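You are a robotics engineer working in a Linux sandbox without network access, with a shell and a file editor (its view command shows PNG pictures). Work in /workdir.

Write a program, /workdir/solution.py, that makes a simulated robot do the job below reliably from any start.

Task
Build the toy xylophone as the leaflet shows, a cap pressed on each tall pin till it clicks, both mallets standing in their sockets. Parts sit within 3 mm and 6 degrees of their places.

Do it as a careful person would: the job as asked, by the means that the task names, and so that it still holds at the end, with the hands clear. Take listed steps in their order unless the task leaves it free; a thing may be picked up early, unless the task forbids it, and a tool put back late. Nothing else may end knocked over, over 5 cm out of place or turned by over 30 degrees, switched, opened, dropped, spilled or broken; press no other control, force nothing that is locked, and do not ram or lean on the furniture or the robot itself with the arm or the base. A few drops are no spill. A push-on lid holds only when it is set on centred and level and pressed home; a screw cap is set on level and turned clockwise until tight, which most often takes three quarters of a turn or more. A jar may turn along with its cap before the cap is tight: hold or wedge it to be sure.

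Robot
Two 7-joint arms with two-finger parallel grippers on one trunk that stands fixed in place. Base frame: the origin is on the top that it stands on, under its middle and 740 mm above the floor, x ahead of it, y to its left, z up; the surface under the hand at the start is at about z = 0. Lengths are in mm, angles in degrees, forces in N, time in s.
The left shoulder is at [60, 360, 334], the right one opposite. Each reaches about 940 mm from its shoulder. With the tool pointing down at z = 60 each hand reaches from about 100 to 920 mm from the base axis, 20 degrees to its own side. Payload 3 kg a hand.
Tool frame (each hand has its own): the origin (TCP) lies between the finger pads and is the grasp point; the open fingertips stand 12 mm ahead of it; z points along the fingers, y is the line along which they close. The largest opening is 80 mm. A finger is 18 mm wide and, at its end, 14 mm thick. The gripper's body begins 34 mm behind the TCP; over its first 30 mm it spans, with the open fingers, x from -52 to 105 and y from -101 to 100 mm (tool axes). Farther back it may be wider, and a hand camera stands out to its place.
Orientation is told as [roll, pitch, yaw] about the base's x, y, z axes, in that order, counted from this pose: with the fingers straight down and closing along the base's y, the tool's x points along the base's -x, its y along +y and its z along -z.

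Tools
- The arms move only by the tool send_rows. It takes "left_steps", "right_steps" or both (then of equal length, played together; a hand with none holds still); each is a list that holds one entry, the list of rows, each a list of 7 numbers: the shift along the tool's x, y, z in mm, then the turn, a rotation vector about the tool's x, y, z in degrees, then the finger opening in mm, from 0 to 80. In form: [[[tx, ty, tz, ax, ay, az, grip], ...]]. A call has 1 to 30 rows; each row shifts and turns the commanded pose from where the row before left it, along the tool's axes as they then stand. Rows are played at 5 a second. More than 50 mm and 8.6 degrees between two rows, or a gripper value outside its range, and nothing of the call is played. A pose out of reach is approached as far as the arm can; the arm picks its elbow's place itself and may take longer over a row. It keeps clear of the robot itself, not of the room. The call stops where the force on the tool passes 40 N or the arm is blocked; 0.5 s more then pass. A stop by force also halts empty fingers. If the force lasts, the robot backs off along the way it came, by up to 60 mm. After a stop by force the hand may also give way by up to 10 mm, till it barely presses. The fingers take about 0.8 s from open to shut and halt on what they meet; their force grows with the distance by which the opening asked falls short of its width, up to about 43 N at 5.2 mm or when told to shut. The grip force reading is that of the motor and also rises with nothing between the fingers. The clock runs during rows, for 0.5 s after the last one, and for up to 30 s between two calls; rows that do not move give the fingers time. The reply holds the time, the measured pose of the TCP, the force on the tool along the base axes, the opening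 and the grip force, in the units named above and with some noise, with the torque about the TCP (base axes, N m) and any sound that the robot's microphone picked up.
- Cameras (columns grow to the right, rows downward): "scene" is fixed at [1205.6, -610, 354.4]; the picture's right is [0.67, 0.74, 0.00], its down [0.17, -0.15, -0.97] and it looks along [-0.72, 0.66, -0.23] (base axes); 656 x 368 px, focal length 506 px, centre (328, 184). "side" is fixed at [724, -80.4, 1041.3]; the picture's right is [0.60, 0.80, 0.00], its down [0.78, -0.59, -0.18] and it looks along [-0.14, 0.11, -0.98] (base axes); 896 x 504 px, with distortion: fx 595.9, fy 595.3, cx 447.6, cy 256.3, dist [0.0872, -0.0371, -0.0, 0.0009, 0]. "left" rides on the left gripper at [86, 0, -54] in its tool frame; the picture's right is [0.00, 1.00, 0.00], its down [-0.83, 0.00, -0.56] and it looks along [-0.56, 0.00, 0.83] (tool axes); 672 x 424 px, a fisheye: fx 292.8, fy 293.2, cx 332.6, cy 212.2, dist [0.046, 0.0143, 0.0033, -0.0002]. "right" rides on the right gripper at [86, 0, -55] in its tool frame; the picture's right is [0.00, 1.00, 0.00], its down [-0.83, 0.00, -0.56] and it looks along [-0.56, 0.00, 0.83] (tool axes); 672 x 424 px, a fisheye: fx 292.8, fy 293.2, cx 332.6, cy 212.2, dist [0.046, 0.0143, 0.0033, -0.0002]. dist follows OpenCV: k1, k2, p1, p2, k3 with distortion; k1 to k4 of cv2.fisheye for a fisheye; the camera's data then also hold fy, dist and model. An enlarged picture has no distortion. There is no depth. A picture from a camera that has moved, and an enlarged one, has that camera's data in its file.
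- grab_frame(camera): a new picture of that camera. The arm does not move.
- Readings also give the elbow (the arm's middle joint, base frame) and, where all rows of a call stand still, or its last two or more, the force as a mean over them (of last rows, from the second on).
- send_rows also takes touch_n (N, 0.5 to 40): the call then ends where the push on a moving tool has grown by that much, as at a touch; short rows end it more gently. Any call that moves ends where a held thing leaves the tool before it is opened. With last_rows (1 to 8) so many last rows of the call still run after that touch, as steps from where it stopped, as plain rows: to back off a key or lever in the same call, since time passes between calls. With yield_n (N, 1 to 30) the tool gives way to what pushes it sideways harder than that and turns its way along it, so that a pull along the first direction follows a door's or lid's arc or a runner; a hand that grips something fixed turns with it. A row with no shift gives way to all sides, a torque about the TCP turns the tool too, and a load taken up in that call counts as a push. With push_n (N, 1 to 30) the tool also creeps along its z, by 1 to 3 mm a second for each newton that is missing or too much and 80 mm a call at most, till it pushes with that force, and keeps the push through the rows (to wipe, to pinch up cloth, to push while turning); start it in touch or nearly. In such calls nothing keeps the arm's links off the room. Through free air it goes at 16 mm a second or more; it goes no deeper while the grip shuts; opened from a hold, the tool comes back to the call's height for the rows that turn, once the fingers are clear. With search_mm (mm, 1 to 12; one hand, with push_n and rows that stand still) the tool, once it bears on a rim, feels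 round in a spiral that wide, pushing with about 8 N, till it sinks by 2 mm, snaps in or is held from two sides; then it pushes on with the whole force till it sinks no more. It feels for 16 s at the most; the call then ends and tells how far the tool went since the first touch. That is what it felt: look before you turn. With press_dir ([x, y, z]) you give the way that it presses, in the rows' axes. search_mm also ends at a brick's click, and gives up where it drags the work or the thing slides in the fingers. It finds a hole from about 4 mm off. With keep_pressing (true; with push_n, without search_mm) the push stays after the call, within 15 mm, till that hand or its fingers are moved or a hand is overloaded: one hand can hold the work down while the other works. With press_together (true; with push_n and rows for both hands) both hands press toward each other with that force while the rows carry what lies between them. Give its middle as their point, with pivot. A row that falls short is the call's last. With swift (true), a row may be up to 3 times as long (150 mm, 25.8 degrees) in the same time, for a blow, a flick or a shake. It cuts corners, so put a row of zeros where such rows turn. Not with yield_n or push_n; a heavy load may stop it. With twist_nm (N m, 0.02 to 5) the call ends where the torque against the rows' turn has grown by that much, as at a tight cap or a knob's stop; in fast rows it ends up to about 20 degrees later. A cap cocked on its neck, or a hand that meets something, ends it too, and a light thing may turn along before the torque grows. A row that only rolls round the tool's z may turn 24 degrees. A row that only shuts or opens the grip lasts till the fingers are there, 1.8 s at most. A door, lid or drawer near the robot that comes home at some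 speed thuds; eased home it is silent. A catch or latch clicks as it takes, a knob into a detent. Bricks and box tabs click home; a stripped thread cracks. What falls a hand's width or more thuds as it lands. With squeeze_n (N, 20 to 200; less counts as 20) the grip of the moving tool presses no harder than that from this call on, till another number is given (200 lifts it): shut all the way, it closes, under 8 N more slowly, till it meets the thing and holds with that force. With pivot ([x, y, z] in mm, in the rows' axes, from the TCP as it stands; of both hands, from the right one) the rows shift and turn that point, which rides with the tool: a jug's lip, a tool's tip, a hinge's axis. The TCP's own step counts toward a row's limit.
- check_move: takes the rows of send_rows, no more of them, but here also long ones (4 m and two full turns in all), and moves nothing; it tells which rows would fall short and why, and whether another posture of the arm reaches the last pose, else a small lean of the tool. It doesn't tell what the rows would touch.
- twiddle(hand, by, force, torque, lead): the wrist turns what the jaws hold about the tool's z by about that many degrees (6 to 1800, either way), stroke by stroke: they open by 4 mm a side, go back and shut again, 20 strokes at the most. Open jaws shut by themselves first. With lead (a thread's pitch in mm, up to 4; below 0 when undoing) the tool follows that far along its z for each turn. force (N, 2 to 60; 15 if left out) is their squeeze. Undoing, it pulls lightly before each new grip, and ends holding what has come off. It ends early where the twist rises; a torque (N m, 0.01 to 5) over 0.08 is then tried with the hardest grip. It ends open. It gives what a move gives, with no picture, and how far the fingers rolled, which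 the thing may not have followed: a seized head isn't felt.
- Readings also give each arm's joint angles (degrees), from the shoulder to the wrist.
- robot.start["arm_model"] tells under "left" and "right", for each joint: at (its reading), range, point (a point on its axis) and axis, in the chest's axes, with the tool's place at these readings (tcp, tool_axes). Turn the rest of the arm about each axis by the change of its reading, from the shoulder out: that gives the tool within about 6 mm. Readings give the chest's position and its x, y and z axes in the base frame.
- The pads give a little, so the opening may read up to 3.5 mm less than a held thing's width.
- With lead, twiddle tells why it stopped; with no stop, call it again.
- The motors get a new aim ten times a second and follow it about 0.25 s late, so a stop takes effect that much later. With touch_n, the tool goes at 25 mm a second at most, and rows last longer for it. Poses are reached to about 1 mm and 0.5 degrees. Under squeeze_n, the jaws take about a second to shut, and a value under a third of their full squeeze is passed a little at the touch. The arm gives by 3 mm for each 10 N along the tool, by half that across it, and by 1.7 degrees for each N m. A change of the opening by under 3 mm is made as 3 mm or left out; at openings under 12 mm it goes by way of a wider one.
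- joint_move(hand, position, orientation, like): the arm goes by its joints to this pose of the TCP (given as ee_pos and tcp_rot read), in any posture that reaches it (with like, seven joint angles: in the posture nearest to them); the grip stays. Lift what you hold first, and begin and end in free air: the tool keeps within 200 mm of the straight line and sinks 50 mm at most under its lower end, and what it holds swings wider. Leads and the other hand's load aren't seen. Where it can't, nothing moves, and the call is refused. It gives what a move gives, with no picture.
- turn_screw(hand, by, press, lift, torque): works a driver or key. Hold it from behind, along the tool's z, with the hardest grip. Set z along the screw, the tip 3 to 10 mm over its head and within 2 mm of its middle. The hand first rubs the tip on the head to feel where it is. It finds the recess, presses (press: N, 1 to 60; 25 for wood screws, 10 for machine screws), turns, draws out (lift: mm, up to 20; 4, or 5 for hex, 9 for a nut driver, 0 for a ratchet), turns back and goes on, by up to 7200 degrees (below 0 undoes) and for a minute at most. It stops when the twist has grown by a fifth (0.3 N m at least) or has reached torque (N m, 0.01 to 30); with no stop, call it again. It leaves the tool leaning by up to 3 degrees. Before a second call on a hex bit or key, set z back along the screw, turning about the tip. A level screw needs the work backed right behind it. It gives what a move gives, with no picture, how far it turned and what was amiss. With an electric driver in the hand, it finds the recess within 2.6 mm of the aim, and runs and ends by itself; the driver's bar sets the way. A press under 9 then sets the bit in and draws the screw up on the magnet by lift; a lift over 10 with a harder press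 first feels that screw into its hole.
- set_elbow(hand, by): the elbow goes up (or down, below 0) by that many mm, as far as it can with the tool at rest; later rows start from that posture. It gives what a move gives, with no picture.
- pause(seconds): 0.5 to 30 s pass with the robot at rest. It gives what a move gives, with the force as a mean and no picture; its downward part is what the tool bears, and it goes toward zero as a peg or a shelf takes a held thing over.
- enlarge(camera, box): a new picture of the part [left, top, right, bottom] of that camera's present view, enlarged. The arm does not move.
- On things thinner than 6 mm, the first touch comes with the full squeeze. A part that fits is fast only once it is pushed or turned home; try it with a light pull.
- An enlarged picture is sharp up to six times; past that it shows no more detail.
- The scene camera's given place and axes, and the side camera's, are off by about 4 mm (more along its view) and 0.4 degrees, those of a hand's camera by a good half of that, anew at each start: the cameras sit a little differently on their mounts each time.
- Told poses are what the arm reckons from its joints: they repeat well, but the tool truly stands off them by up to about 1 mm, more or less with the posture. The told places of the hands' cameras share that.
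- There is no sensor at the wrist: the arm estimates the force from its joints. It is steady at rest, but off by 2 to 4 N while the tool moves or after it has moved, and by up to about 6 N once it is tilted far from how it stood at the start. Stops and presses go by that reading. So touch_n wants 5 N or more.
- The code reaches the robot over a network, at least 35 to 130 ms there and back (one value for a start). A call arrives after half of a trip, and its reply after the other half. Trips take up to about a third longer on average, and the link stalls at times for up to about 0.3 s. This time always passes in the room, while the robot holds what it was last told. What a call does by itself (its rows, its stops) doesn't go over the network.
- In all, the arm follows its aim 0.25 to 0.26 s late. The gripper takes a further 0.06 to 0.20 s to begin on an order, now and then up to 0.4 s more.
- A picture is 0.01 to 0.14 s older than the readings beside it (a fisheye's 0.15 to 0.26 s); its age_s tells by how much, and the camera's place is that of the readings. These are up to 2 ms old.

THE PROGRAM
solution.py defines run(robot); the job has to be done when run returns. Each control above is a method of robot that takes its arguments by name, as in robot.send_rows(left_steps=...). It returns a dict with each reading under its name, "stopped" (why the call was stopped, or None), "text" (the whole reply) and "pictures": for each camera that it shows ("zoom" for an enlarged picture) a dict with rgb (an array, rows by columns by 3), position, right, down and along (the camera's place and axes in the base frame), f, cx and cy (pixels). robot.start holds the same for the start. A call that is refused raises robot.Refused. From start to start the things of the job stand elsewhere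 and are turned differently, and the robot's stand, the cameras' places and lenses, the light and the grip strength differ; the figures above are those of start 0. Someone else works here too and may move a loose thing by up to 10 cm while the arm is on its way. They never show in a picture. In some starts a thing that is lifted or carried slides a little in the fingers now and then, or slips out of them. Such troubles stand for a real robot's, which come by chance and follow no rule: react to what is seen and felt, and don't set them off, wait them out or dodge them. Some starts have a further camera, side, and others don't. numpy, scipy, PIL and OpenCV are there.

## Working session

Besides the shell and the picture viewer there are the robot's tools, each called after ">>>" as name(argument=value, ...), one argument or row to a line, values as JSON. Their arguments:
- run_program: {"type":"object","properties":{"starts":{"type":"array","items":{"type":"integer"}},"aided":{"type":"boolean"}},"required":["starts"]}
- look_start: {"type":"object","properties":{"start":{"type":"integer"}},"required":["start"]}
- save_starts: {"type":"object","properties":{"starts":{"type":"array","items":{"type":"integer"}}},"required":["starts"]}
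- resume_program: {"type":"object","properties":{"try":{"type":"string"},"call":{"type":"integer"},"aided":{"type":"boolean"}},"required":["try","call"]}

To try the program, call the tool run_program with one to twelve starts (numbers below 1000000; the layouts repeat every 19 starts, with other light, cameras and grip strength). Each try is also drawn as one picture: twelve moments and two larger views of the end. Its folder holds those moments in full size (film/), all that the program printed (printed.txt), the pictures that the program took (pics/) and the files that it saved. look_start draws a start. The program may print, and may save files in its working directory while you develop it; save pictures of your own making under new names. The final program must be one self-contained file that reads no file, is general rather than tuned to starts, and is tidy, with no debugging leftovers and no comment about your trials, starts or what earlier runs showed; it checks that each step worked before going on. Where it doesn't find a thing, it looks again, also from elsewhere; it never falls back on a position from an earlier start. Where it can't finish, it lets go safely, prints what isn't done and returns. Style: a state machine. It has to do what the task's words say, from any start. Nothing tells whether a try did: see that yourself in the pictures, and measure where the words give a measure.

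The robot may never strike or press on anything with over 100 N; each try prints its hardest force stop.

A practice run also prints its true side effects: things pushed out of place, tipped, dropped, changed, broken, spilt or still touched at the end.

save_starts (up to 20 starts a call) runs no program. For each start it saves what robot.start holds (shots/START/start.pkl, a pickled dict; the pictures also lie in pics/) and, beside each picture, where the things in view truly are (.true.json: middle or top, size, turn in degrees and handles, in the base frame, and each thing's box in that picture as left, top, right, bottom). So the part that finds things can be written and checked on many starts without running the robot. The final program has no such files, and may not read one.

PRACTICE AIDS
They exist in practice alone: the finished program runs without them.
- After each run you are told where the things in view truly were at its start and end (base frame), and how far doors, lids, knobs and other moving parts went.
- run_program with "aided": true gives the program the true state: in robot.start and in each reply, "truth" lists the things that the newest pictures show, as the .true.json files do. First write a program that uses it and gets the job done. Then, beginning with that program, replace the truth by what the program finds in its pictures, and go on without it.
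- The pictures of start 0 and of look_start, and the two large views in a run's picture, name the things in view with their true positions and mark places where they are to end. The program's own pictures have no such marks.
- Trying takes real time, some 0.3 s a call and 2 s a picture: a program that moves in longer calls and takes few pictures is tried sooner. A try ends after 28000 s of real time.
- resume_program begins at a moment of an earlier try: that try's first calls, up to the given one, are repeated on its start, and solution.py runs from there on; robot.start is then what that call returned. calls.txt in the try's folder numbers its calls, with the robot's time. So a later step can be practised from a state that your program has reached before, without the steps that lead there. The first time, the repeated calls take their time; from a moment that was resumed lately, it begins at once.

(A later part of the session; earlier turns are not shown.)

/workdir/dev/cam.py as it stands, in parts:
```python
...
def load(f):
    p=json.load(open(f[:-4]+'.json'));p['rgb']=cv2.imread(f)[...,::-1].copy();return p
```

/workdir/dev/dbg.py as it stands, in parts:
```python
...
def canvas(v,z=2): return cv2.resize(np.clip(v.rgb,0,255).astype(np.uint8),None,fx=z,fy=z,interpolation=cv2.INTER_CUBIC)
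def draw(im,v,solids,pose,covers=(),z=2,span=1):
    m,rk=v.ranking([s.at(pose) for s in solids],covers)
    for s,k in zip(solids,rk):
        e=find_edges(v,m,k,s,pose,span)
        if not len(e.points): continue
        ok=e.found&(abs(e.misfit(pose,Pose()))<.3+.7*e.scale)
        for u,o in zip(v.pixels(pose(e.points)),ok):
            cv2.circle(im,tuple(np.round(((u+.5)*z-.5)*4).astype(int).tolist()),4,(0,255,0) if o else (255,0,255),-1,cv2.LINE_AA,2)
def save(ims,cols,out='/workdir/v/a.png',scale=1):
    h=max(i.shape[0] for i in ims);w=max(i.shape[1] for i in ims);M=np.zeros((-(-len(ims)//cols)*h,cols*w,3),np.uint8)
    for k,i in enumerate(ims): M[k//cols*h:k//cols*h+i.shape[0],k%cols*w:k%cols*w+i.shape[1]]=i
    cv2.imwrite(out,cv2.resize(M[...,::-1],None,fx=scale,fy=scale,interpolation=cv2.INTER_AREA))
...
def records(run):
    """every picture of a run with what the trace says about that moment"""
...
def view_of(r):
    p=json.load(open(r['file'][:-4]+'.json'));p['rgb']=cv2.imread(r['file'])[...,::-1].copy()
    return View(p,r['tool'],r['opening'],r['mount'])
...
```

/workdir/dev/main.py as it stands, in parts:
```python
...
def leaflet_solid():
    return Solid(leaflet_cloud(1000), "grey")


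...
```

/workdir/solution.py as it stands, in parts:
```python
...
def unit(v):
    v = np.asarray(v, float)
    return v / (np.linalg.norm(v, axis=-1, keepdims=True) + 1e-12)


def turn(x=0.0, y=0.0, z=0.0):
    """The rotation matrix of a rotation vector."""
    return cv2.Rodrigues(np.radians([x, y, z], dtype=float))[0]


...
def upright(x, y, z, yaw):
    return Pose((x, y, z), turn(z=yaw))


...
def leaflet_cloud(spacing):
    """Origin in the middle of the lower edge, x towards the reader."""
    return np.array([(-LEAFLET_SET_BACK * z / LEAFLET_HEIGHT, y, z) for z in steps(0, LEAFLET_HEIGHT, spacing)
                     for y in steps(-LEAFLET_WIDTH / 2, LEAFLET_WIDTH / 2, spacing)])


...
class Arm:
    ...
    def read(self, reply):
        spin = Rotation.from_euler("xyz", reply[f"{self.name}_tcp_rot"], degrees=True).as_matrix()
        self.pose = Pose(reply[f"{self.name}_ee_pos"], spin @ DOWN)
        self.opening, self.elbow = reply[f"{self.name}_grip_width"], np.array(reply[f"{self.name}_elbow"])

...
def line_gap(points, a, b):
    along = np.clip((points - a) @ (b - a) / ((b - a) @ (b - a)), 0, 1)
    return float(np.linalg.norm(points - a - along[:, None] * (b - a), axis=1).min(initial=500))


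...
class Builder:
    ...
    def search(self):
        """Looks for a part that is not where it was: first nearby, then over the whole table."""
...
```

```bash
cd /workdir; ls runs | tail -8; ls runs/028_start55; cat dev/dbg.py; cat dev/trace.py; cat dev/drop.py; cat dev/x8.py; cat dev/res.py; cat dev/t38.py
```

```text
023_start56
024_start56
025_start55
026_start3
026_start44
026_start50
027_start55
028_start55
calls.txt
film
film.png
pics
printed.txt
solution.py
trace.txt
import sys,json,glob,time;sys.path.insert(0,'/workdir/dev')
from main import *
NOM=Pose((86,0,-54),np.column_stack([(0,1,0),unit((-.83,0,-.56)),unit((-.56,0,.83))]))
def loadview(f,opening=26,mount=Pose()):
    p=json.load(open(f[:-4]+'.json'));p['rgb']=cv2.imread(f)[...,::-1].copy()
    cam=Pose(p['position'],np.column_stack([p[k] for k in("right","down","along")]))
    v=View(p,cam@NOM.inverse,opening,mount);v.tool=cam@NOM.inverse;return v
def canvas(v,z=2): return cv2.resize(np.clip(v.rgb,0,255).astype(np.uint8),None,fx=z,fy=z,interpolation=cv2.INTER_CUBIC)
def draw(im,v,solids,pose,covers=(),z=2,span=1):
    m,rk=v.ranking([s.at(pose) for s in solids],covers)
    for s,k in zip(solids,rk):
        e=find_edges(v,m,k,s,pose,span)
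        if not len(e.points): continue
        ok=e.found&(abs(e.misfit(pose,Pose()))<.3+.7*e.scale)
        for u,o in zip(v.pixels(pose(e.points)),ok):
            cv2.circle(im,tuple(np.round(((u+.5)*z-.5)*4).astype(int).tolist()),4,(0,255,0) if o else (255,0,255),-1,cv2.LINE_AA,2)
def save(ims,cols,out='/workdir/v/a.png',scale=1):
    h=max(i.shape[0] for i in ims);w=max(i.shape[1] for i in ims);M=np.zeros((-(-len(ims)//cols)*h,cols*w,3),np.uint8)
    for k,i in enumerate(ims): M[k//cols*h:k//cols*h+i.shape[0],k%cols*w:k%cols*w+i.shape[1]]=i
    cv2.imwrite(out,cv2.resize(M[...,::-1],None,fx=scale,fy=scale,interpolation=cv2.INTER_AREA))
import re,ast,os
def records(run):
    """every picture of a run with what the trace says about that moment"""
    d=f'/workdir/runs/{run}';fs=[f for f in sorted(glob.glob(d+'/pics/*.png'),key=lambda f:int(os.path.basename(f).split('_')[0])) if not os.path.basename(f).startswith('000')]
    out=[];tool={};op={};mount={'left':Pose(),'right':Pose()};st=words='';cam=None
    for i,l in enumerate(open(d+'/trace.txt')):
        if l.startswith('STATE'): m=re.match(r'STATE (\S+) (.*) (left|right) t=',l);st,words=m.group(1),m.group(2)
        m=re.match(r'  #\d+ (?:send|set_|join) (l|r) .*-> (\[.*?\]) (\[.*?\]) w (\S+)',l)
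        if m:
            h={'l':'left','r':'right'}[m.group(1)];tool[h]=Pose(ast.literal_eval(m.group(2)),Rotation.from_euler('xyz',ast.literal_eval(m.group(3)),degrees=True).as_matrix()@DOWN);op[h]=float(m.group(4))
        m=re.match(r'  #(\d+) (grab_frame|enlarge) (\w+)',l)
        if m:
            cam=m.group(3);out.append(dict(call=int(m.group(1)),file=fs[len(out)],state=st,words=words,arm=cam,tool=tool[cam],opening=op[cam],mount=mount[cam],zoom=m.group(2)=='enlarge',fits=[],after=[]))
        elif out:
            m=re.match(r'    fit (\S+) (\[.*?\]) y(\S+) .* s(\S+) f',l)
            if m: out[-1]['fits'].append((m.group(1),ast.literal_eval(m.group(2)),float(m.group(3)),float(m.group(4))))
            else: out[-1]['after'].append(l)
        m=re.search(r'mount \[(.*?)\] \[(.*?)\]',l)
        if m: mount[cam]=mount[cam]@Pose(np.array(m.group(1).split(),float),turn(*np.array(m.group(2).split(),float)))
    return out
def view_of(r):
    p=json.load(open(r['file'][:-4]+'.json'));p['rgb']=cv2.imread(r['file'])[...,::-1].copy()
    return View(p,r['tool'],r['opening'],r['mount'])
def scene_at(r,frame,plus=0):
    sc=Scene();sc.frame=frame
    k=[s.words for s in sc.steps].index(r['words'])+plus
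    for s in sc.steps[:k]: s.done=True
    return sc
def frame_of(r):
    f=[f for f in r['fits'] if f[0]=='track_frame'][-1];return upright(*f[1],f[2])


# ======== dev tracing (not part of the final program)
import time as _time, pickle as _pickle, traceback as _tb, sys as _sys
_LOG=open('trace.txt','w');_S={'t':0,'n':0,'truth':[]}
def _log(*a): print(*a,file=_LOG,flush=True)
def _f(p): return '%s y%.1f t%.1f'%(np.round(p.p,1).tolist(),p.yaw,min(angle_between(p.R[:,2],UP),angle_between(p.R[:,2],-UP)))
class _Robot:
    def __init__(s,r): s._r=r;s.start=r.start;s.Refused=r.Refused
    def __getattr__(s,name):
        def call(**k):
            rep=getattr(s._r,name)(**k);_S['n']+=1;_S['t']=rep.get('t',_S['t'])
            if rep.get('truth'): _S['truth']=rep['truth']
            h='left' if 'left_steps' in k or k.get('hand')=='left' else 'right'
            opts={a:b for a,b in k.items() if 'steps' not in a and a!='press_dir'}
            if name in('send_rows','set_elbow','joint_move'):
                _log('  #%d %s %s %d %s ->'%(_S['n'],name[:4],h[0],len(k.get(h+'_steps',[[]])[0]),opts or ''),rep[h+'_ee_pos'],rep[h+'_tcp_rot'],'w',rep[h+'_grip_width'],'F',rep[h+'_force'],'q',[round(q) for q in rep[h+'_joint angles']],(rep['stopped'] or '')[:110],[l for l in rep['text'].splitlines() if l.startswith('heard')] or '')
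            elif name=='check_move':
                if 'fall short' in rep['text']: _log('  #%d check'%_S['n'],rep['text'][:200].replace('\n',' '))
            else: _log('  #%d'%_S['n'],name,k.get('camera'))
            return rep
        return call
_fit=fit
def fit(views,solids,pose,*a,**k):
    r=_fit(views,solids,pose,*a,**k);who=_sys._getframe(1).f_code.co_qualname
    if 'find' not in who and 'locate' not in who or who.endswith('find_in_hand'):
        d=pose.inverse@r.pose
        _log('    fit',who.split('.')[1] if '.' in who else who,_f(r.pose),'d',np.round(d.p,2).tolist(),np.round(turn_of(d.R),1).tolist(),'n%d s%.2f f%.2f b%.2f'%(r.length,r.support,r.fill,r.balance),*(['mount',r.mount.p.round(2),turn_of(r.mount.R).round(2)] if r.mount.p.any() else []))
    return r
def _wrap(name):
    f=getattr(Builder,name)
    def g(self):
        _log('STATE',name,self.step.words if self.step else '',self.arm.name,'t=%.0f'%_S['t'],'cpu=%.0f'%_time.process_time())
        try: nxt=f(self)
        except Trouble as e: _log('TROUBLE',e);raise
        if name in('choose','aim') and self.way: _log('    way',self.way.arm.name,'cost %.1f'%self.way.cost,_f(self.way.tool),'open',self.way.opening,'grip',_f(self.way.grip))
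        if name in('survey','calibrate'): _log('    frame',self.scene.frame and _f(self.scene.frame),'leaflet',self.scene.leaflet and _f(self.scene.leaflet),[(p.name,p.pose.p[:2].round().tolist()) for p in self.scene.loose])
        if name in('examine','search_fallen'):
            _log('    LOOSE',[(_f(p.pose),np.round(p.pose.R[:,2],2).tolist(),'D'*p.doubtful+'E'*p.examined) for p in self.candidates() if p.doubtful or p.examined],len(self.candidates()))
        return nxt
    setattr(Builder,name,g)
for _n in 'survey calibrate choose search search_fallen examine aim grasp deliver set_down seat_bar check_seat level_bar seat_cap click_cap hand_over seat_mallet recover inspect finish'.split(): _wrap(_n)
def run(robot):
    t=_time.time();b=_S['b']=Builder(_Robot(robot))
    try: b.run()
    except Exception: _log(_tb.format_exc());raise
    finally: _log('END real %.0f cpu %.0f'%(_time.time()-t,_time.process_time()),'done',sum(s.done for s in b.scene.steps),'troubles',sum(s.troubles for s in b.scene.steps))


# ======== dev only: drop parts on purpose to practise the recovery
_send=Arm.send;_D={'left':None,'seen':set(),'rng':None}
def send(self,rows,**o):
    b=_S['b']
    if _D['rng'] is None: _D['rng']=np.random.default_rng(int(abs(b.arms[0].pose.p.sum()*10+b.arms[1].pose.p[0]*1000))+SEED)
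    key=(b.step.words,self.name if isinstance(self.part,Mallet) else '') if self.part else None
    if key and key not in _D['seen']:
        _D['seen'].add(key);rng=_D['rng']
        _D['left']=int(rng.integers(3,34)) if rng.random()<CHANCE[type(self.part).__name__] and b.step.words not in _D['seen'] else None
    if key and _D['left'] is not None and not o:
        if len(rows)>_D['left']:
            k,_D['left']=_D['left'],None;_D['seen'].add(b.step.words)
            if k: _send(self,rows[:k])
            _log('DROP',self.part.name,_f(self.held_pose()));r=_D['rng'].uniform(-1,1,3)*(12,12,6)
            if self.held_pose().p[2]<75: r*=0
            if not isinstance(self.part,Mallet) and self.pose.R[2,2]<-.95 and self.held_pose().p[2]>40:
                goal=self.pose.raised(20).nudged(ry=48) if isinstance(self.part,Cap) else self.pose.raised(45).nudged(rx=_D['rng'].choice([-1,1])*_D['rng'].uniform(25,60))
                b.planner.refresh()
                if b.planner.cost(self,goal,30)<10:
                    _send(self,self.rows(self.path(self.pose,self.pose.raised(goal.p[2]-self.pose.p[2])),0.)+self.rows(self.path(self.pose.raised(goal.p[2]-self.pose.p[2]),goal),0.));_log('DROP tilted');r*=0
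            return _send(self,[[r[0],r[1],0,0,0,r[2],self.opening+12]]*2+[[0,0,0,0,0,0,self.opening+12]]*2+[[0,0,0,0,0,0,0.]]*4)
        _D['left']-=len(rows)
    return _send(self,rows,**o)
Arm.send=send
SEED=2;CHANCE=dict(Bar=0,Cap=1,Mallet=0)
def run(robot):
    b=_S['b']=resumed(robot)
    drive(b,b.choose,lambda b,s:sum(x.done for x in b.scene.steps)>=16)
"""res.py RUN 'words of first open step' script  -> solution.py for resume_program; prints the call number"""
from dbg import *
run,words,script=sys.argv[1:4]
L=open(f'/workdir/runs/{run}/trace.txt').read().splitlines()
i=next(i for i,l in enumerate(L) if l.startswith('STATE aim '+words))
i=max(j for j in range(i) if L[j].startswith('STATE choose'))
call=int(re.match(r'  #(\d+)',next(l for l in L[i::-1] if re.match(r'  #\d+ send',l))).group(1))
R=[r for r in records(run) if r['call']<=call+1]
mounts={h:[r for r in records(run) if r['arm']==h][-1]['mount'] for h in('left','right')}
fr=frame_of([r for r in R if any(f[0]=='track_frame' for f in r['fits'])][-1])
m=re.search(r'leaflet (\[.*?\]) y(\S+)',[l for l in L if l.startswith('    frame')][-1])
pre=f'''

def resumed(robot):
    b=_S['b']=Builder(_Robot(robot));sc=b.scene
    for a,(p,r) in zip(b.arms,{[(mounts[h].p.tolist(),turn_of(mounts[h].R).tolist()) for h in('left','right')]}): a.mount=Pose(p,turn(*r));a.asked=50.
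    sc.frame=upright(*{fr.p.tolist()},{fr.yaw});sc.leaflet=upright(*{m.group(1)},{m.group(2)})
    for s in sc.steps[:[s.words for s in sc.steps].index({words!r})]: s.done=True
    b.arm=max(b.arms,key=lambda a:a.pose.distance(a.park));b.step=next(s for s in sc.steps if not s.done)
    sc.scan(next(b.outlooks()),*WORK_AREA);sc.note_table();sc.trodden=np.vstack([sc.trodden,[(380,260),(690,260),(690,0)]])
    return b
def drive(b,state,until=lambda b,s:False):
    while state and not until(b,state):
        try: state=state()
        except Trouble as t: state=b.after(t)
    return state
def fetch(b):
    drive(b,b.choose,lambda b,s:b.arm.part is not None);return b.arm
'''
open('/workdir/solution.py','w').write(open('main.py').read()+open('trace.py').read()+pre+open(script).read())
print('resume',run,call)
from dbg import *
def leaf_of(run):
    L=open(f'/workdir/runs/{run}/trace.txt').read().splitlines()
    m=re.search(r'leaflet (\[.*?\]) y(\S+)',[l for l in L if l.startswith('    frame')][-1]);return upright(*ast.literal_eval(m.group(1)),float(m.group(2)))
if __name__=='__main__':
  for run in sys.argv[1:]:
    leaf=leaf_of(run);R=[r for r in records(run) if not r['zoom']];out=[]
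    for r in R[::(1 if len(sys.argv)==2 else 3)]:
        v=view_of(r);f=Scene.find_leaflet(v,leaf.p,130)
        if f and f.length>150: e=leaf.inverse@f.pose;out.append('%d:(%.0f,%.0f,%.0f°)%.1f'%(r['call'],*e.p[:2],e.yaw,f.support))
    print(run,' '.join(out),flush=True)
```

View /workdir/start0/pics/000_side.png

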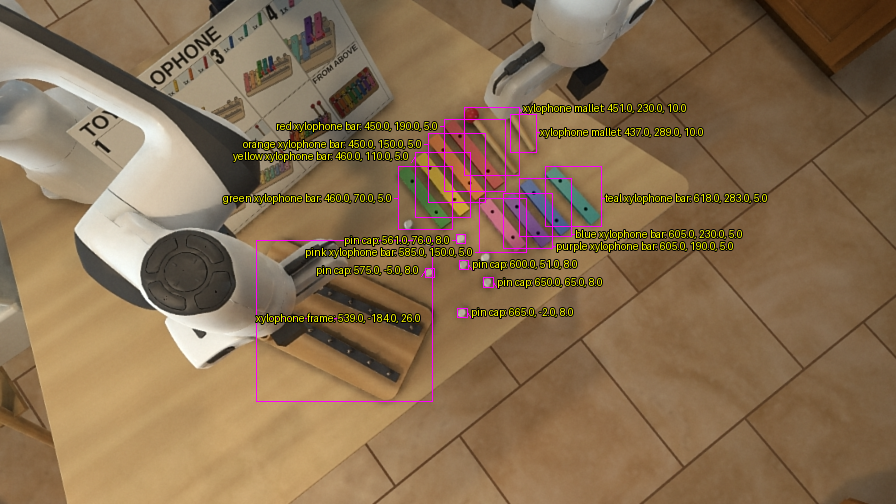

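```bash
cd /workdir; grep -n "STATE\|LOOSE\|TROUBLE\|DROP" runs/028_start55/trace.txt | head -80 | cut -c1-260; python3 - <<'E'
import pickle
s=pickle.load(open('/workdir/shots/17/start.pkl','rb'))
print(s.keys()); print(s['arm_model']['right'])
E
```

```text
3:STATE choose a cap on the red bar's tall pin left t=325 cpu=1
6:STATE aim a cap on the red bar's tall pin left t=337 cpu=10
10:STATE grasp a cap on the red bar's tall pin left t=340 cpu=11
24:STATE deliver a cap on the red bar's tall pin left t=352 cpu=11
27:STATE seat_cap a cap on the red bar's tall pin left t=352 cpu=11
29:TROUBLE the cap is no longer in the left hand
30:STATE recover a cap on the red bar's tall pin left t=354 cpu=12
34:STATE choose a cap on the red bar's tall pin left t=357 cpu=12
36:STATE search_fallen a cap on the red bar's tall pin left t=357 cpu=12
46:    LOOSE [('[288.3, 32.1, 22.6] y-107.5 t72.0', [-0.07, -0.95, 0.31], 'D'), ('[261.7, 32.2, 21.0] y-90.0 t75.1', [-0.0, -0.97, 0.26], 'D')] 10
47:STATE choose a cap on the red bar's tall pin left t=366 cpu=23
49:STATE examine a cap on the red bar's tall pin left t=366 cpu=23
67:TROUBLE no cap is to be made out where one seemed to be
68:STATE recover a cap on the red bar's tall pin right t=398 cpu=23
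71:STATE choose a cap on the red bar's tall pin right t=399 cpu=23
73:STATE examine a cap on the red bar's tall pin right t=399 cpu=23
87:TROUBLE no cap is to be made out where one seemed to be
88:STATE recover a cap on the red bar's tall pin right t=414 cpu=24
91:STATE choose a cap on the red bar's tall pin right t=416 cpu=24
94:STATE aim a cap on the red bar's tall pin right t=426 cpu=32
98:STATE grasp a cap on the red bar's tall pin right t=428 cpu=33
112:STATE deliver a cap on the red bar's tall pin right t=441 cpu=34
115:STATE seat_cap a cap on the red bar's tall pin right t=441 cpu=34
132:STATE check_seat a cap on the red bar's tall pin right t=458 cpu=34
136:STATE click_cap a cap on the red bar's tall pin right t=458 cpu=34
146:STATE check_seat a cap on the red bar's tall pin right t=472 cpu=34
150:STATE choose a cap on the red bar's tall pin right t=472 cpu=35
153:STATE aim a cap on the orange bar's tall pin right t=481 cpu=42
157:STATE grasp a cap on the orange bar's tall pin right t=484 cpu=43
171:STATE deliver a cap on the orange bar's tall pin right t=497 cpu=43
174:STATE seat_cap a cap on the orange bar's tall pin right t=497 cpu=44
181:DROP cap [427.4, -84.5, 64.5] y-36.9 t0.1
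183:DROP tilted
185:TROUBLE the cap is no longer in the right hand
186:STATE recover a cap on the orange bar's tall pin right t=506 cpu=44
188:STATE check_seat a cap on the orange bar's tall pin right t=507 cpu=44
216:TROUBLE the cap did not stay in its place
217:STATE recover a cap on the orange bar's tall pin right t=521 cpu=46
220:STATE choose a cap on the orange bar's tall pin right t=524 cpu=46
222:STATE search_fallen a cap on the orange bar's tall pin right t=524 cpu=46
240:    LOOSE [('[447.6, -103.5, 47.2] y52.3 t74.7', [0.69, 0.67, 0.26], 'D')] 7
241:STATE choose a cap on the orange bar's tall pin right t=536 cpu=50
243:STATE examine a cap on the orange bar's tall pin right t=536 cpu=50
256:    LOOSE [('[447.7, -103.4, 46.4] y37.9 t82.7', [-0.69, -0.71, -0.13], 'E')] 7
257:STATE choose a cap on the orange bar's tall pin right t=552 cpu=53
260:STATE aim a cap on the orange bar's tall pin right t=564 cpu=60
264:STATE grasp a cap on the orange bar's tall pin right t=567 cpu=61
276:STATE deliver a cap on the orange bar's tall pin right t=578 cpu=61
279:STATE seat_cap a cap on the orange bar's tall pin right t=578 cpu=61
295:STATE check_seat a cap on the orange bar's tall pin right t=593 cpu=62
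299:STATE choose a cap on the orange bar's tall pin right t=593 cpu=62
302:STATE aim a cap on the yellow bar's tall pin right t=602 cpu=67
306:STATE grasp a cap on the yellow bar's tall pin right t=605 cpu=69
310:TROUBLE the cap does not lie between the fingers as it should
311:STATE recover a cap on the yellow bar's tall pin right t=606 cpu=69
316:STATE choose a cap on the yellow bar's tall pin right t=610 cpu=69
318:STATE examine a cap on the yellow bar's tall pin right t=610 cpu=69
331:    LOOSE [('[447.7, -103.4, 46.4] y37.9 t82.7', [-0.69, -0.71, -0.13], 'E'), ('[399.1, 7.4, 7.4] y-58.9 t89.6', [-0.53, 0.85, -0.01], 'E')] 6
332:STATE choose a cap on the yellow bar's tall pin right t=621 cpu=71
335:STATE aim a cap on the yellow bar's tall pin right t=630 cpu=76
339:STATE grasp a cap on the yellow bar's tall pin right t=632 cpu=77
353:STATE deliver a cap on the yellow bar's tall pin right t=645 cpu=77
356:STATE seat_cap a cap on the yellow bar's tall pin right t=645 cpu=77
370:STATE check_seat a cap on the yellow bar's tall pin right t=659 cpu=78
374:STATE click_cap a cap on the yellow bar's tall pin right t=659 cpu=78
387:STATE check_seat a cap on the yellow bar's tall pin right t=675 cpu=78
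391:STATE choose a cap on the yellow bar's tall pin right t=675 cpu=78
396:STATE aim a cap on the green bar's tall pin left t=689 cpu=82
400:STATE grasp a cap on the green bar's tall pin left t=691 cpu=83
414:STATE deliver a cap on the green bar's tall pin left t=704 cpu=83
417:STATE seat_cap a cap on the green bar's tall pin left t=704 cpu=83
431:STATE check_seat a cap on the green bar's tall pin left t=717 cpu=83
435:STATE click_cap a cap on the green bar's tall pin left t=717 cpu=84
445:STATE check_seat a cap on the green bar's tall pin left t=730 cpu=84
449:STATE choose a cap on the green bar's tall pin left t=730 cpu=84
452:STATE aim a cap on the teal bar's tall pin left t=736 cpu=87
456:STATE grasp a cap on the teal bar's tall pin left t=738 cpu=88
469:STATE deliver a cap on the teal bar's tall pin left t=750 cpu=88
472:STATE seat_cap a cap on the teal bar's tall pin left t=750 cpu=88
481:DROP cap [538.1, -72.8, 60.6] y128.4 t0.3
dict_keys(['stopped', 'text', 't', 'left_ee_pos', 'left_tcp_rot', 'left_force', 'left_ft_torque', 'left_grip_width', 'left_grasp_force', 'left_joint angles', 'left_elbow', 'right_ee_pos', 'right_tcp_rot', 'right_force', 'right_ft_torque', 'right_grip_width', 'right_grasp_force', 'right_joint angles', 'right_elbow', 'chest position', 'chest axes', 'pictures', 'arm_model'])
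{'at': [2.43, -10.45, 17.26, 137.61, 3.7, 52.57, 17.15], 'range': [[-164.0, 164.0], [-99.0, 99.0], [-164.0, 164.0], [6.0, 174.0], [-164.0, 164.0], [-33.0, 179.0], [-209.0, 119.0]], 'point': [[60.0, -360.0, 0.0], [60.0, -360.0, 0.0], [2.7, -362.4, 310.8], [79.1, -334.7, 325.1], [416.5, -225.4, 156.3], [416.5, -225.4, 156.3], [500.4, -199.7, 49.1]], 'axis': [[0.0, 0.0, 1.0], [-0.0424, 0.9991, 0.0], [-0.1813, -0.0077, 0.9834], [-0.3321, 0.9417, -0.0538], [0.758, 0.2324, -0.6094], [-0.2951, 0.9555, -0.0027], [-0.0011, -0.0031, -1.0]], 'slides': [False, False, False, False, False, False, False], 'tcp': [500.3, -200.1, -50.9], 'tool_axes': [[-1.0, -0.0003, 0.0011], [-0.0003, 1.0, -0.0031], [-0.0011, -0.0031, -1.0]]}
```

```bash
cd /workdir/dev; python3 t38.py 028_start55 2>&1 | tail -3 | cut -c1-2500
```

```text
    m=re.search(r'leaflet (\[.*?\]) y(\S+)',[l for l in L if l.startswith('    frame')][-1]);return upright(*ast.literal_eval(m.group(1)),float(m.group(2)))
                                            ~~~~~~~~~~~~~~~~~~~~~~~~~~~~~~~~~~~~~~~~~~~^^^^
IndexError: list index out of range
```

```bash
cd /workdir; sed -n 28,100p runs/028_start55/trace.txt | cut -c1-230; grep -o "sc.leaflet=upright(.*" runs/028_start55/solution.py; ls runs/028_start55/pics | head -40; ls runs/028_start55/film
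```

```text
  #23 send l 4  -> [477.5, 53.6, 82.3] [0.2, 0.2, -106.7] w 0.0 F [-0.3, 1.4, 1.2] q [23, 21, 12, 133, -11, 26, -62] stopped in row 4 (left hand): the held thing left the tool; the commanded pose is now the measured one 
TROUBLE the cap is no longer in the left hand
STATE recover a cap on the red bar's tall pin left t=354 cpu=12
  #24 send l 2  -> [477.5, 53.6, 82.3] [0.2, 0.0, -106.7] w 0.0 F [-0.4, 1.8, 1.2] q [23, 21, 13, 134, -11, 26, -63]  
  #25 send l 2  -> [477.5, 53.6, 82.2] [0.2, 0.0, -106.7] w 49.8 F [-0.4, 1.8, 1.0] q [23, 21, 12, 134, -11, 26, -63]  
  #26 grab_frame left
STATE choose a cap on the red bar's tall pin left t=357 cpu=12
    way left cost 1.7 [551.4, 170.0, 15.5] y90.0 t0.0 open 28.0 grip [0.0, 0.0, 8.0] y90.0 t0.0
STATE search_fallen a cap on the red bar's tall pin left t=357 cpu=12
  #28 send l 5  -> [476.9, 52.7, 219.8] [-0.2, 0.2, -126.3] w 79.8 F [-0.9, 0.4, 0.6] q [16, 4, 20, 132, -2, 45, -88]  
  #29 grab_frame left
  #31 send l 8  -> [477.5, 54.2, 219.8] [0.2, 0.1, -76.4] w 79.8 F [-1.1, 1.1, -0.1] q [18, 4, 18, 132, -2, 44, -39]  
  #32 grab_frame left
  #34 send l 8  -> [477.9, 53.1, 219.6] [-0.2, -0.1, -26.1] w 79.8 F [0.9, 1.9, 1.7] q [20, 4, 16, 132, -1, 44, 11]  
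  #35 grab_frame left
  #37 send l 8  -> [477.6, 53.9, 221.1] [0.1, -0.1, 23.6] w 79.8 F [-0.3, 0.6, 2.0] q [22, 4, 15, 132, -1, 45, 61]  
  #38 grab_frame left
    fit track_frame [524.2, -109.9, 0.0] y8.3 t0.0 d [-0.49, -1.01, 0.0] [0.0, 0.0, 0.2] n1617 s0.73 f0.98 b0.81
    LOOSE [('[288.3, 32.1, 22.6] y-107.5 t72.0', [-0.07, -0.95, 0.31], 'D'), ('[261.7, 32.2, 21.0] y-90.0 t75.1', [-0.0, -0.97, 0.26], 'D')] 10
STATE choose a cap on the red bar's tall pin left t=366 cpu=23
    way left cost 1.7 [551.4, 170.0, 15.5] y90.0 t0.0 open 28.0 grip [0.0, 0.0, 8.0] y90.0 t0.0
STATE examine a cap on the red bar's tall pin left t=366 cpu=23
  #40 send l 17  -> [379.7, 621.3, 448.3] [-0.1, 0.1, 29.9] w 79.8 F [-0.1, -1.4, -0.3] q [-4, -31, -28, 128, -14, 80, 4]  
  #41 set_ l 0 {'hand': 'left', 'by': 150} -> [380.2, 620.4, 448.1] [-0.1, 0.1, 29.8] w 79.8 F [-0.7, -0.8, 0.4] q [-14, -29, -20, 128, -10, 79, 0]  
  #43 send r 20  -> [288.1, 31.8, 127.2] [-0.2, 0.1, -0.1] w 80.0 F [0.0, -2.1, 4.5] q [7, 11, 50, 146, -17, 29, 72]  
  #44 grab_frame right
  #45 enlarge right
  #47 send r 8  -> [288.7, 32.1, 127.4] [0.1, 0.0, 49.6] w 80.0 F [0.5, -0.6, 1.5] q [-3, 14, 60, 146, -25, 30, 28]  
  #48 set_ r 0 {'hand': 'right', 'by': 150} -> [288.9, 32.2, 127.6] [0.1, 0.0, 49.4] w 80.0 F [0.4, -0.9, 1.5] q [10, 10, 48, 146, -15, 28, 21]  
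  #49 grab_frame right
  #50 enlarge right
  #52 send r 8  -> [288.3, 32.2, 127.8] [0.0, -0.1, 100.0] w 80.0 F [0.3, -0.1, 1.3] q [2, 12, 55, 146, -20, 29, -26]  
  #53 set_ r 0 {'hand': 'right', 'by': 150} -> [288.4, 32.2, 127.9] [0.0, -0.2, 99.9] w 80.0 F [0.4, -0.1, 1.4] q [2, 12, 55, 146, -20, 29, -26]  
  #54 grab_frame right
  #55 enlarge right
  #57 send r 8  -> [288.2, 31.7, 127.5] [-0.1, 0.4, 150.0] w 80.0 F [1.4, -0.5, 0.8] q [-5, 14, 61, 146, -27, 30, -71]  
  #58 set_ r 0 {'hand': 'right', 'by': 150} -> [288.2, 31.8, 127.6] [-0.1, 0.3, 149.9] w 80.0 F [1.0, 0.0, 0.5] q [6, 11, 52, 146, -18, 28, -77]  
  #59 grab_frame right
  #60 enlarge right
TROUBLE no cap is to be made out where one seemed to be
STATE recover a cap on the red bar's tall pin right t=398 cpu=23
  #61 send r 2  -> [288.3, 31.7, 127.6] [-0.1, 0.4, 149.9] w 50.0 F [0.9, -0.1, 0.5] q [6, 11, 52, 146, -19, 28, -77]  
  #62 grab_frame right
STATE choose a cap on the red bar's tall pin right t=399 cpu=23
    way left cost 1.7 [551.4, 170.0, 15.5] y90.0 t0.0 open 28.0 grip [0.0, 0.0, 8.0] y90.0 t0.0
STATE examine a cap on the red bar's tall pin right t=399 cpu=23
  #64 send r 20  -> [261.8, 33.3, 186.5] [-0.1, 0.2, 2.8] w 80.0 F [0.1, 1.4, 3.0] q [19, -5, 45, 148, 6, 37, 55]  
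  #65 grab_frame right
  #66 enlarge right
  #68 send r 8  -> [261.5, 31.5, 125.9] [-0.1, 0.1, 52.9] w 80.0 F [0.3, -2.1, 1.7] q [17, 7, 44, 149, -11, 27, 18]  
  #69 grab_frame right
  #70 enlarge right
  #72 send r 8  -> [261.8, 32.2, 125.9] [0.0, -0.1, 102.9] w 80.0 F [-1.3, -0.2, 2.4] q [10, 8, 50, 148, -14, 27, -30]  
  #73 grab_frame right
  #74 enlarge right
  #76 send r 8  -> [261.8, 32.4, 125.7] [0.2, 0.1, 152.5] w 80.0 F [-0.8, 1.4, 4.3] q [0, 11, 60, 148, -21, 28, -75]  
  #77 set_ r 0 {'hand': 'right', 'by': 150} -> [261.2, 32.7, 125.4] [0.0, -0.1, 152.6] w 80.0 F [-1.1, -0.4, 3.0] q [45, 5, 18, 149, -3, 26, -87]  
  #78 grab_frame right
  #79 enlarge right
TROUBLE no cap is to be made out where one seemed to be
STATE recover a cap on the red bar's tall pin right t=414 cpu=24
  #80 send r 2  -> [261.3, 32.6, 125.5] [0.0, -0.1, 152.6] w 50.0 F [-1.0, -0.6, 3.0] q [45, 5, 18, 149, -4, 26, -87]  
  #81 grab_frame right
STATE choose a cap on the red bar's tall pin right t=416 cpu=24
  #83 send r 5  -> [402.7, 80.6, 101.2] [0.1, -0.2, 150.1] w 50.0 F [-0.5, 0.0, 1.7] q [39, 24, 12, 125, -9, 32, -92]  
    way right cost 2.0 [402.0, 80.4, 15.5] y-30.0 t0.0 open 28.0 grip [0.0, 0.0, 8.0] y-30.0 t0.0
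STATE aim a cap on the red bar's tall pin right t=426 cpu=32
  #84 grab_frame right
  #86 send r 2  -> [401.7, 80.7, 100.2] [-0.2, 0.2, 150.0] w 50.0 F [0.0, -1.2, 0.7] q [40, 24, 12, 126, -10, 31, -91]  
    way right cost 1.7 [402.0, 80.9, 15.5] y-30.0 t0.0 open 28.0 grip [0.0, 0.0, 8.0] y-30.0 t0.0
STATE grasp a cap on the red bar's tall pin right t=428 cpu=33
  #87 send r 4  -> [401.8, 81.3, 43.4] [-0.2, 0.2, 150.0] w 27.9 F [-1.0, 1.6, 3.6] q [42, 31, 9, 124, -11, 25, -90]  
  #88 enlarge right
sc.leaflet=upright(*[325.8, -178.4, 0.0],-0.9)
336_left.json
336_left.png
340_left.json
340_left.png
344_zoom.json
344_zoom.png
355_zoom.json
355_zoom.png
361_left.json
361_left.png
364_left.json
364_left.png
367_left.json
367_left.png
370_left.json
370_left.png
373_left.json
373_left.png
380_right.json
380_right.png
381_zoom.json
381_zoom.png
385_right.json
385_right.png
386_zoom.json
386_zoom.png
390_right.json
390_right.png
391_zoom.json
391_zoom.png
396_right.json
396_right.png
397_zoom.json
397_zoom.png
399_right.json
399_right.png
402_right.json
402_right.png
403_zoom.json
403_zoom.png
00_320s.png
01_355s.png
02_398s.png
03_447s.png
04_497s.png
05_553s.png
06_648s.png
07_719s.png
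08_799s.png
09_890s.png
10_992s.png
11_1053s.png
```

```bash
cd /workdir/dev; cat > t40.py <<'E'
from dbg import *
import pickle
S=pickle.load(open('/workdir/shots/17/start.pkl','rb'))
def fk(h,q):
    m=S['arm_model'][h];P=np.array(m['point']+[m['tcp']],float);A=np.array(m['axis'],float)
    for i in range(7):
        R=turn(*unit(A[i])*(q[i]-m['at'][i]));P[i+1:]=(P[i+1:]-P[i])@R.T+P[i];A[i+1:]=A[i+1:]@R.T
    return P+(0,0,334),A
def leaf_of(run):
    t=open(f'/workdir/runs/{run}/trace.txt').read();m=re.findall(r'leaflet (\[.*?\]) y(\S+)',t)
    if m: return upright(*ast.literal_eval(m[-1][0]),float(m[-1][1]))
    m=re.search(r'sc.leaflet=upright\(\*(\[.*?\]),(\S+)\)',open(f'/workdir/runs/{run}/solution.py').read());return upright(*ast.literal_eval(m.group(1)),float(m.group(2)))
def moves(run):
    st=''
    for l in open(f'/workdir/runs/{run}/trace.txt'):
        if l.startswith('STATE'): st=l.split()[1]
        m=re.match(r'  #(\d+) (?:send|set_|join) (l|r) .*-> (\[.*?\]) (\[.*?\]) w .* q (\[.*?\])',l)
        if m: yield int(m.group(1)),st,{'l':'left','r':'right'}[m.group(2)],ast.literal_eval(m.group(3)),ast.literal_eval(m.group(4)),ast.literal_eval(m.group(5))
if __name__=='__main__':
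  for run in sys.argv[1:]:
    C=leaf_of(run)(leaflet_cloud(10));T=cKDTree(C);out=[]
    for n,st,h,p,r,q in moves(run):
        P,A=fk(h,q);w=P[4]
        out.append((round(T.query(w)[0]),round(T.query(w+90*A[5])[0]),round(T.query(w-90*A[5])[0]),round(line_gap(C,P[3],P[4])),n,st,h[0]))
    if len(sys.argv)==2: print(*[o for o in out if o[0]<150][:30],sep='\n')
    else: print(run,np.round(leaf_of(run).p[:2]),round(leaf_of(run).yaw),min(out),min(out,key=lambda o:o[1])[1:2],min(out,key=lambda o:o[2])[2:3],min(out,key=lambda o:o[3])[3:4])
E
python3 t40.py 028_start55; python3 t40.py $(cd ../runs; ls -d 020* 022* 026*)
```

```text
(101, 65, 175, 101, 43, 'examine', 'r')
(102, 65, 178, 102, 47, 'examine', 'r')
(99, 69, 171, 99, 48, 'examine', 'r')
(102, 66, 177, 102, 52, 'examine', 'r')
(102, 66, 177, 102, 53, 'examine', 'r')
(108, 65, 185, 108, 57, 'examine', 'r')
(99, 68, 172, 99, 58, 'examine', 'r')
(99, 67, 173, 99, 61, 'recover', 'r')
(125, 132, 161, 125, 64, 'examine', 'r')
(80, 75, 147, 80, 68, 'examine', 'r')
(88, 74, 157, 88, 72, 'examine', 'r')
(87, 73, 159, 87, 76, 'examine', 'r')
(75, 82, 135, 75, 77, 'examine', 'r')
(75, 81, 136, 75, 80, 'recover', 'r')
(146, 78, 215, 146, 87, 'grasp', 'r')
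(136, 68, 205, 136, 89, 'grasp', 'r')
(136, 66, 206, 136, 90, 'grasp', 'r')
(141, 72, 211, 141, 91, 'grasp', 'r')
(141, 74, 210, 141, 92, 'grasp', 'r')
(136, 68, 206, 136, 93, 'grasp', 'r')
(141, 72, 211, 141, 94, 'grasp', 'r')
(131, 62, 201, 131, 95, 'grasp', 'r')
(136, 68, 206, 136, 96, 'grasp', 'r')
(136, 67, 206, 136, 97, 'grasp', 'r')
(133, 78, 189, 133, 101, 'seat_cap', 'r')
(136, 80, 191, 136, 104, 'seat_cap', 'r')
(132, 75, 189, 132, 105, 'seat_cap', 'r')
(129, 73, 185, 129, 106, 'seat_cap', 'r')
(132, 75, 189, 132, 107, 'seat_cap', 'r')
(132, 75, 189, 132, 108, 'seat_cap', 'r')
020_start11 [316. -74.] 4 (127, 80, 174, 127, 316, 'seat_cap', 'r') (74,) (89,) (127,)
020_start16 [ 282. -134.] 44 (114, 64, 164, 114, 389, 'grasp', 'r') (64,) (81,) (114,)
020_start18 [ 334. -261.] 39 (145, 128, 185, 145, 325, 'grasp', 'r') (80,) (159,) (145,)
020_start2 [ 324. -138.] -1 (110, 42, 179, 110, 496, 'grasp', 'r') (42,) (166,) (110,)
020_start3 [ 254. -130.] 50 (145, 69, 221, 145, 897, 'set_down', 'r') (69,) (114,) (130,)
020_start8 [ 391. -242.] 27 (102, 153, 107, 92, 835, 'set_down', 'r') (124,) (101,) (92,)
022_start42 [ 332. -162.] 0 (99, 32, 167, 99, 592, 'grasp', 'r') (32,) (88,) (99,)
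022_start43 [311. -64.] 5 (129, 196, 64, 129, 421, 'grasp', 'l') (145,) (63,) (129,)
022_start44 [305. -86.] -9 (126, 53, 200, 126, 513, 'grasp', 'r') (53,) (97,) (126,)
022_start45 [ 373. -277.] 38 (124, 128, 170, 124, 163, 'grasp', 'r') (125,) (104,) (124,)
022_start46 [ 392. -242.] 27 (83, 150, 72, 70, 820, 'set_down', 'r') (55,) (70,) (70,)
022_start47 [297. -18.] 10 (174, 107, 241, 174, 440, 'grasp', 'r') (107,) (106,) (174,)
022_start48 [309. -73.] 4 (173, 243, 104, 173, 414, 'grasp', 'l') (141,) (104,) (173,)
022_start49 [318. -79.] 4 (116, 87, 145, 116, 352, 'seat_cap', 'r') (70,) (88,) (116,)
022_start50 [311. -42.] -1 (116, 167, 66, 116, 354, 'grasp', 'l') (167,) (66,) (116,)
022_start54 [ 283. -132.] 44 (119, 69, 169, 119, 438, 'grasp', 'r') (69,) (77,) (112,)
022_start55 [ 326. -178.] -1 (144, 215, 74, 144, 322, 'seat_cap', 'l') (215,) (74,) (144,)
022_start56 [ 331. -257.] 39 (128, 165, 140, 128, 1042, 'set_down', 'r') (105,) (140,) (128,)
026_start3 [ 255. -128.] 50 (126, 169, 108, 121, 373, 'grasp', 'r') (92,) (62,) (121,)
026_start44 [303. -82.] -9 (136, 61, 211, 136, 586, 'grasp', 'r') (61,) (101,) (136,)
026_start50 [314. -44.] -1 (95, 24, 167, 95, 737, 'grasp', 'r') (24,) (79,) (95,)
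```

```bash
cd /workdir/dev; cat > t41.py <<'E'
from t40 import *
run=sys.argv[1];leaf=leaf_of(run);R=[r for r in records(run) if not r['zoom'] and int(sys.argv[2])<=r['call']<=int(sys.argv[3])]
ims=[]
for r in R:
    v=view_of(r);im=canvas(v,1);draw(im,v,[leaflet_solid()],leaf,z=1);cv2.putText(im,str(r['call']),(10,30),0,1,(255,255,0),2);ims.append(im)
save(ims,3,scale=.85)
E
python3 t41.py 028_start55 36 84
```

```text
(no output)
```

View /workdir/v/a.png

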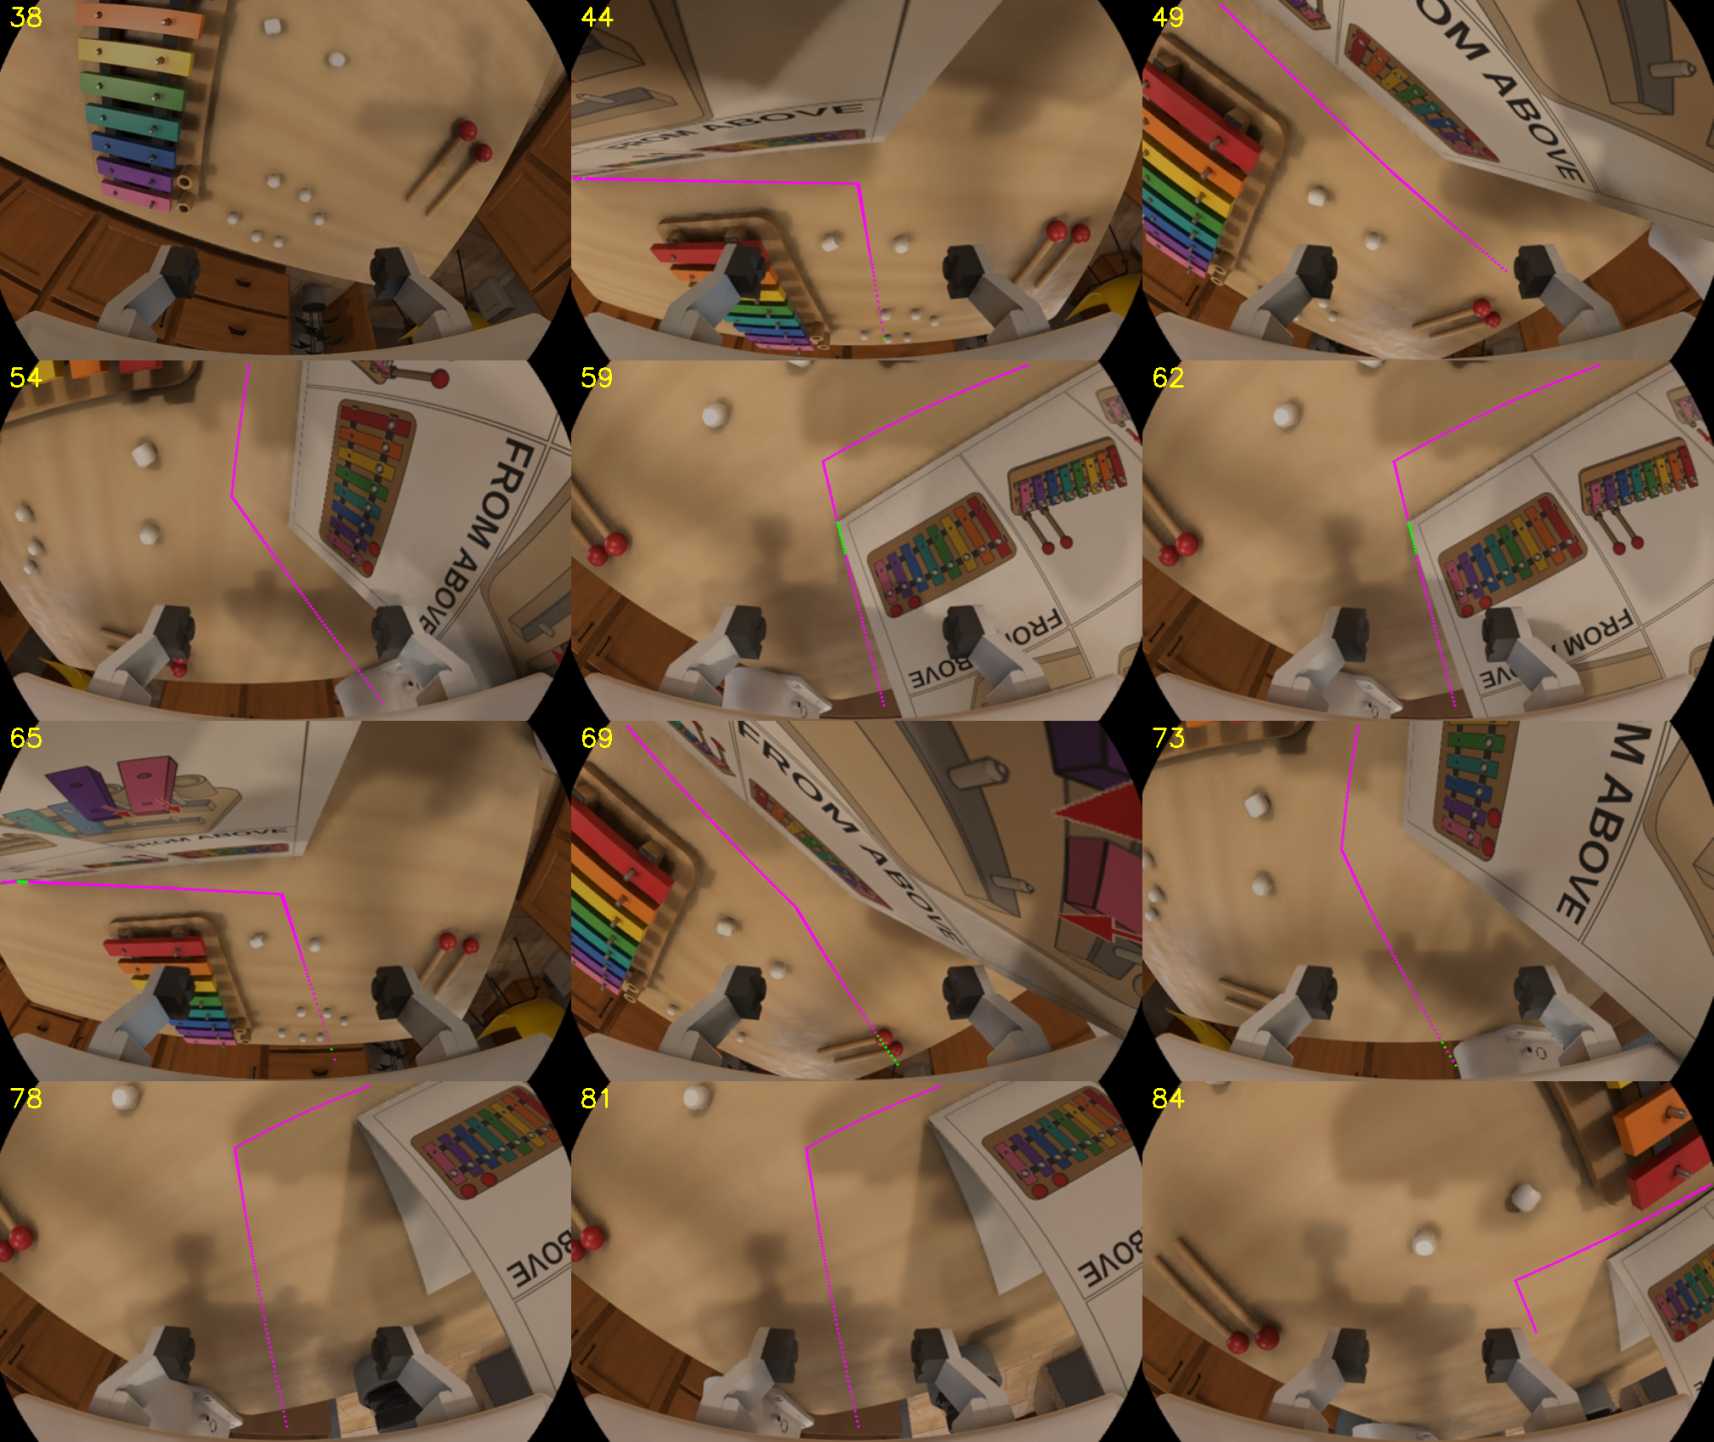

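```bash
cd /workdir/dev; (python3 t38.py 022_start42 026_start50 | cut -c1-900) & (python3 t38.py 020_start2 022_start46 020_start8| cut -c1-900); wait
```

```text
022_start42 8:(4,-3,0°)0.7 28:(-0,-3,-0°)0.8 40:(3,-8,-0°)0.9 78:(-1,-20,0°)0.9 105:(-2,-2,0°)1.0 126:(-2,-6,0°)0.9 131:(-2,-6,0°)0.9 238:(-3,-4,0°)0.9 424:(-1,2,0°)0.9 456:(-1,3,0°)0.9 488:(-3,8,0°)1.0 578:(-3,0,1°)1.0
026_start50 8:(0,-2,0°)0.6 28:(-2,5,0°)0.9 390:(-4,-2,1°)1.0 484:(2,101,0°)0.8 539:(-4,-3,1°)0.9 770:(-25,1,2°)0.9 907:(-18,4,2°)1.0
020_start2 8:(4,5,-0°)0.8 29:(-9,-0,0°)0.8 593:(-5,-25,-0°)1.0 674:(1,-1,-0°)0.9 688:(-1,0,-0°)0.9
022_start46 8:(-1,-3,0°)0.9 20:(-9,-11,-0°)1.0 29:(-1,-4,-0°)0.8 41:(-3,-9,-0°)0.9 180:(-4,-2,-0°)0.9 605:(0,-4,-0°)1.0 635:(-1,-6,-0°)1.0 667:(0,-8,-0°)1.0 699:(0,-10,-0°)1.0 775:(3,6,0°)0.7 858:(3,-29,0°)0.7 873:(3,0,-0°)0.7
020_start8 8:(-6,-5,0°)0.9 19:(-5,-12,0°)1.0 28:(1,1,1°)0.8 40:(-6,-13,-0°)0.9 167:(-0,-8,-0°)1.0 611:(1,-8,0°)1.0
```

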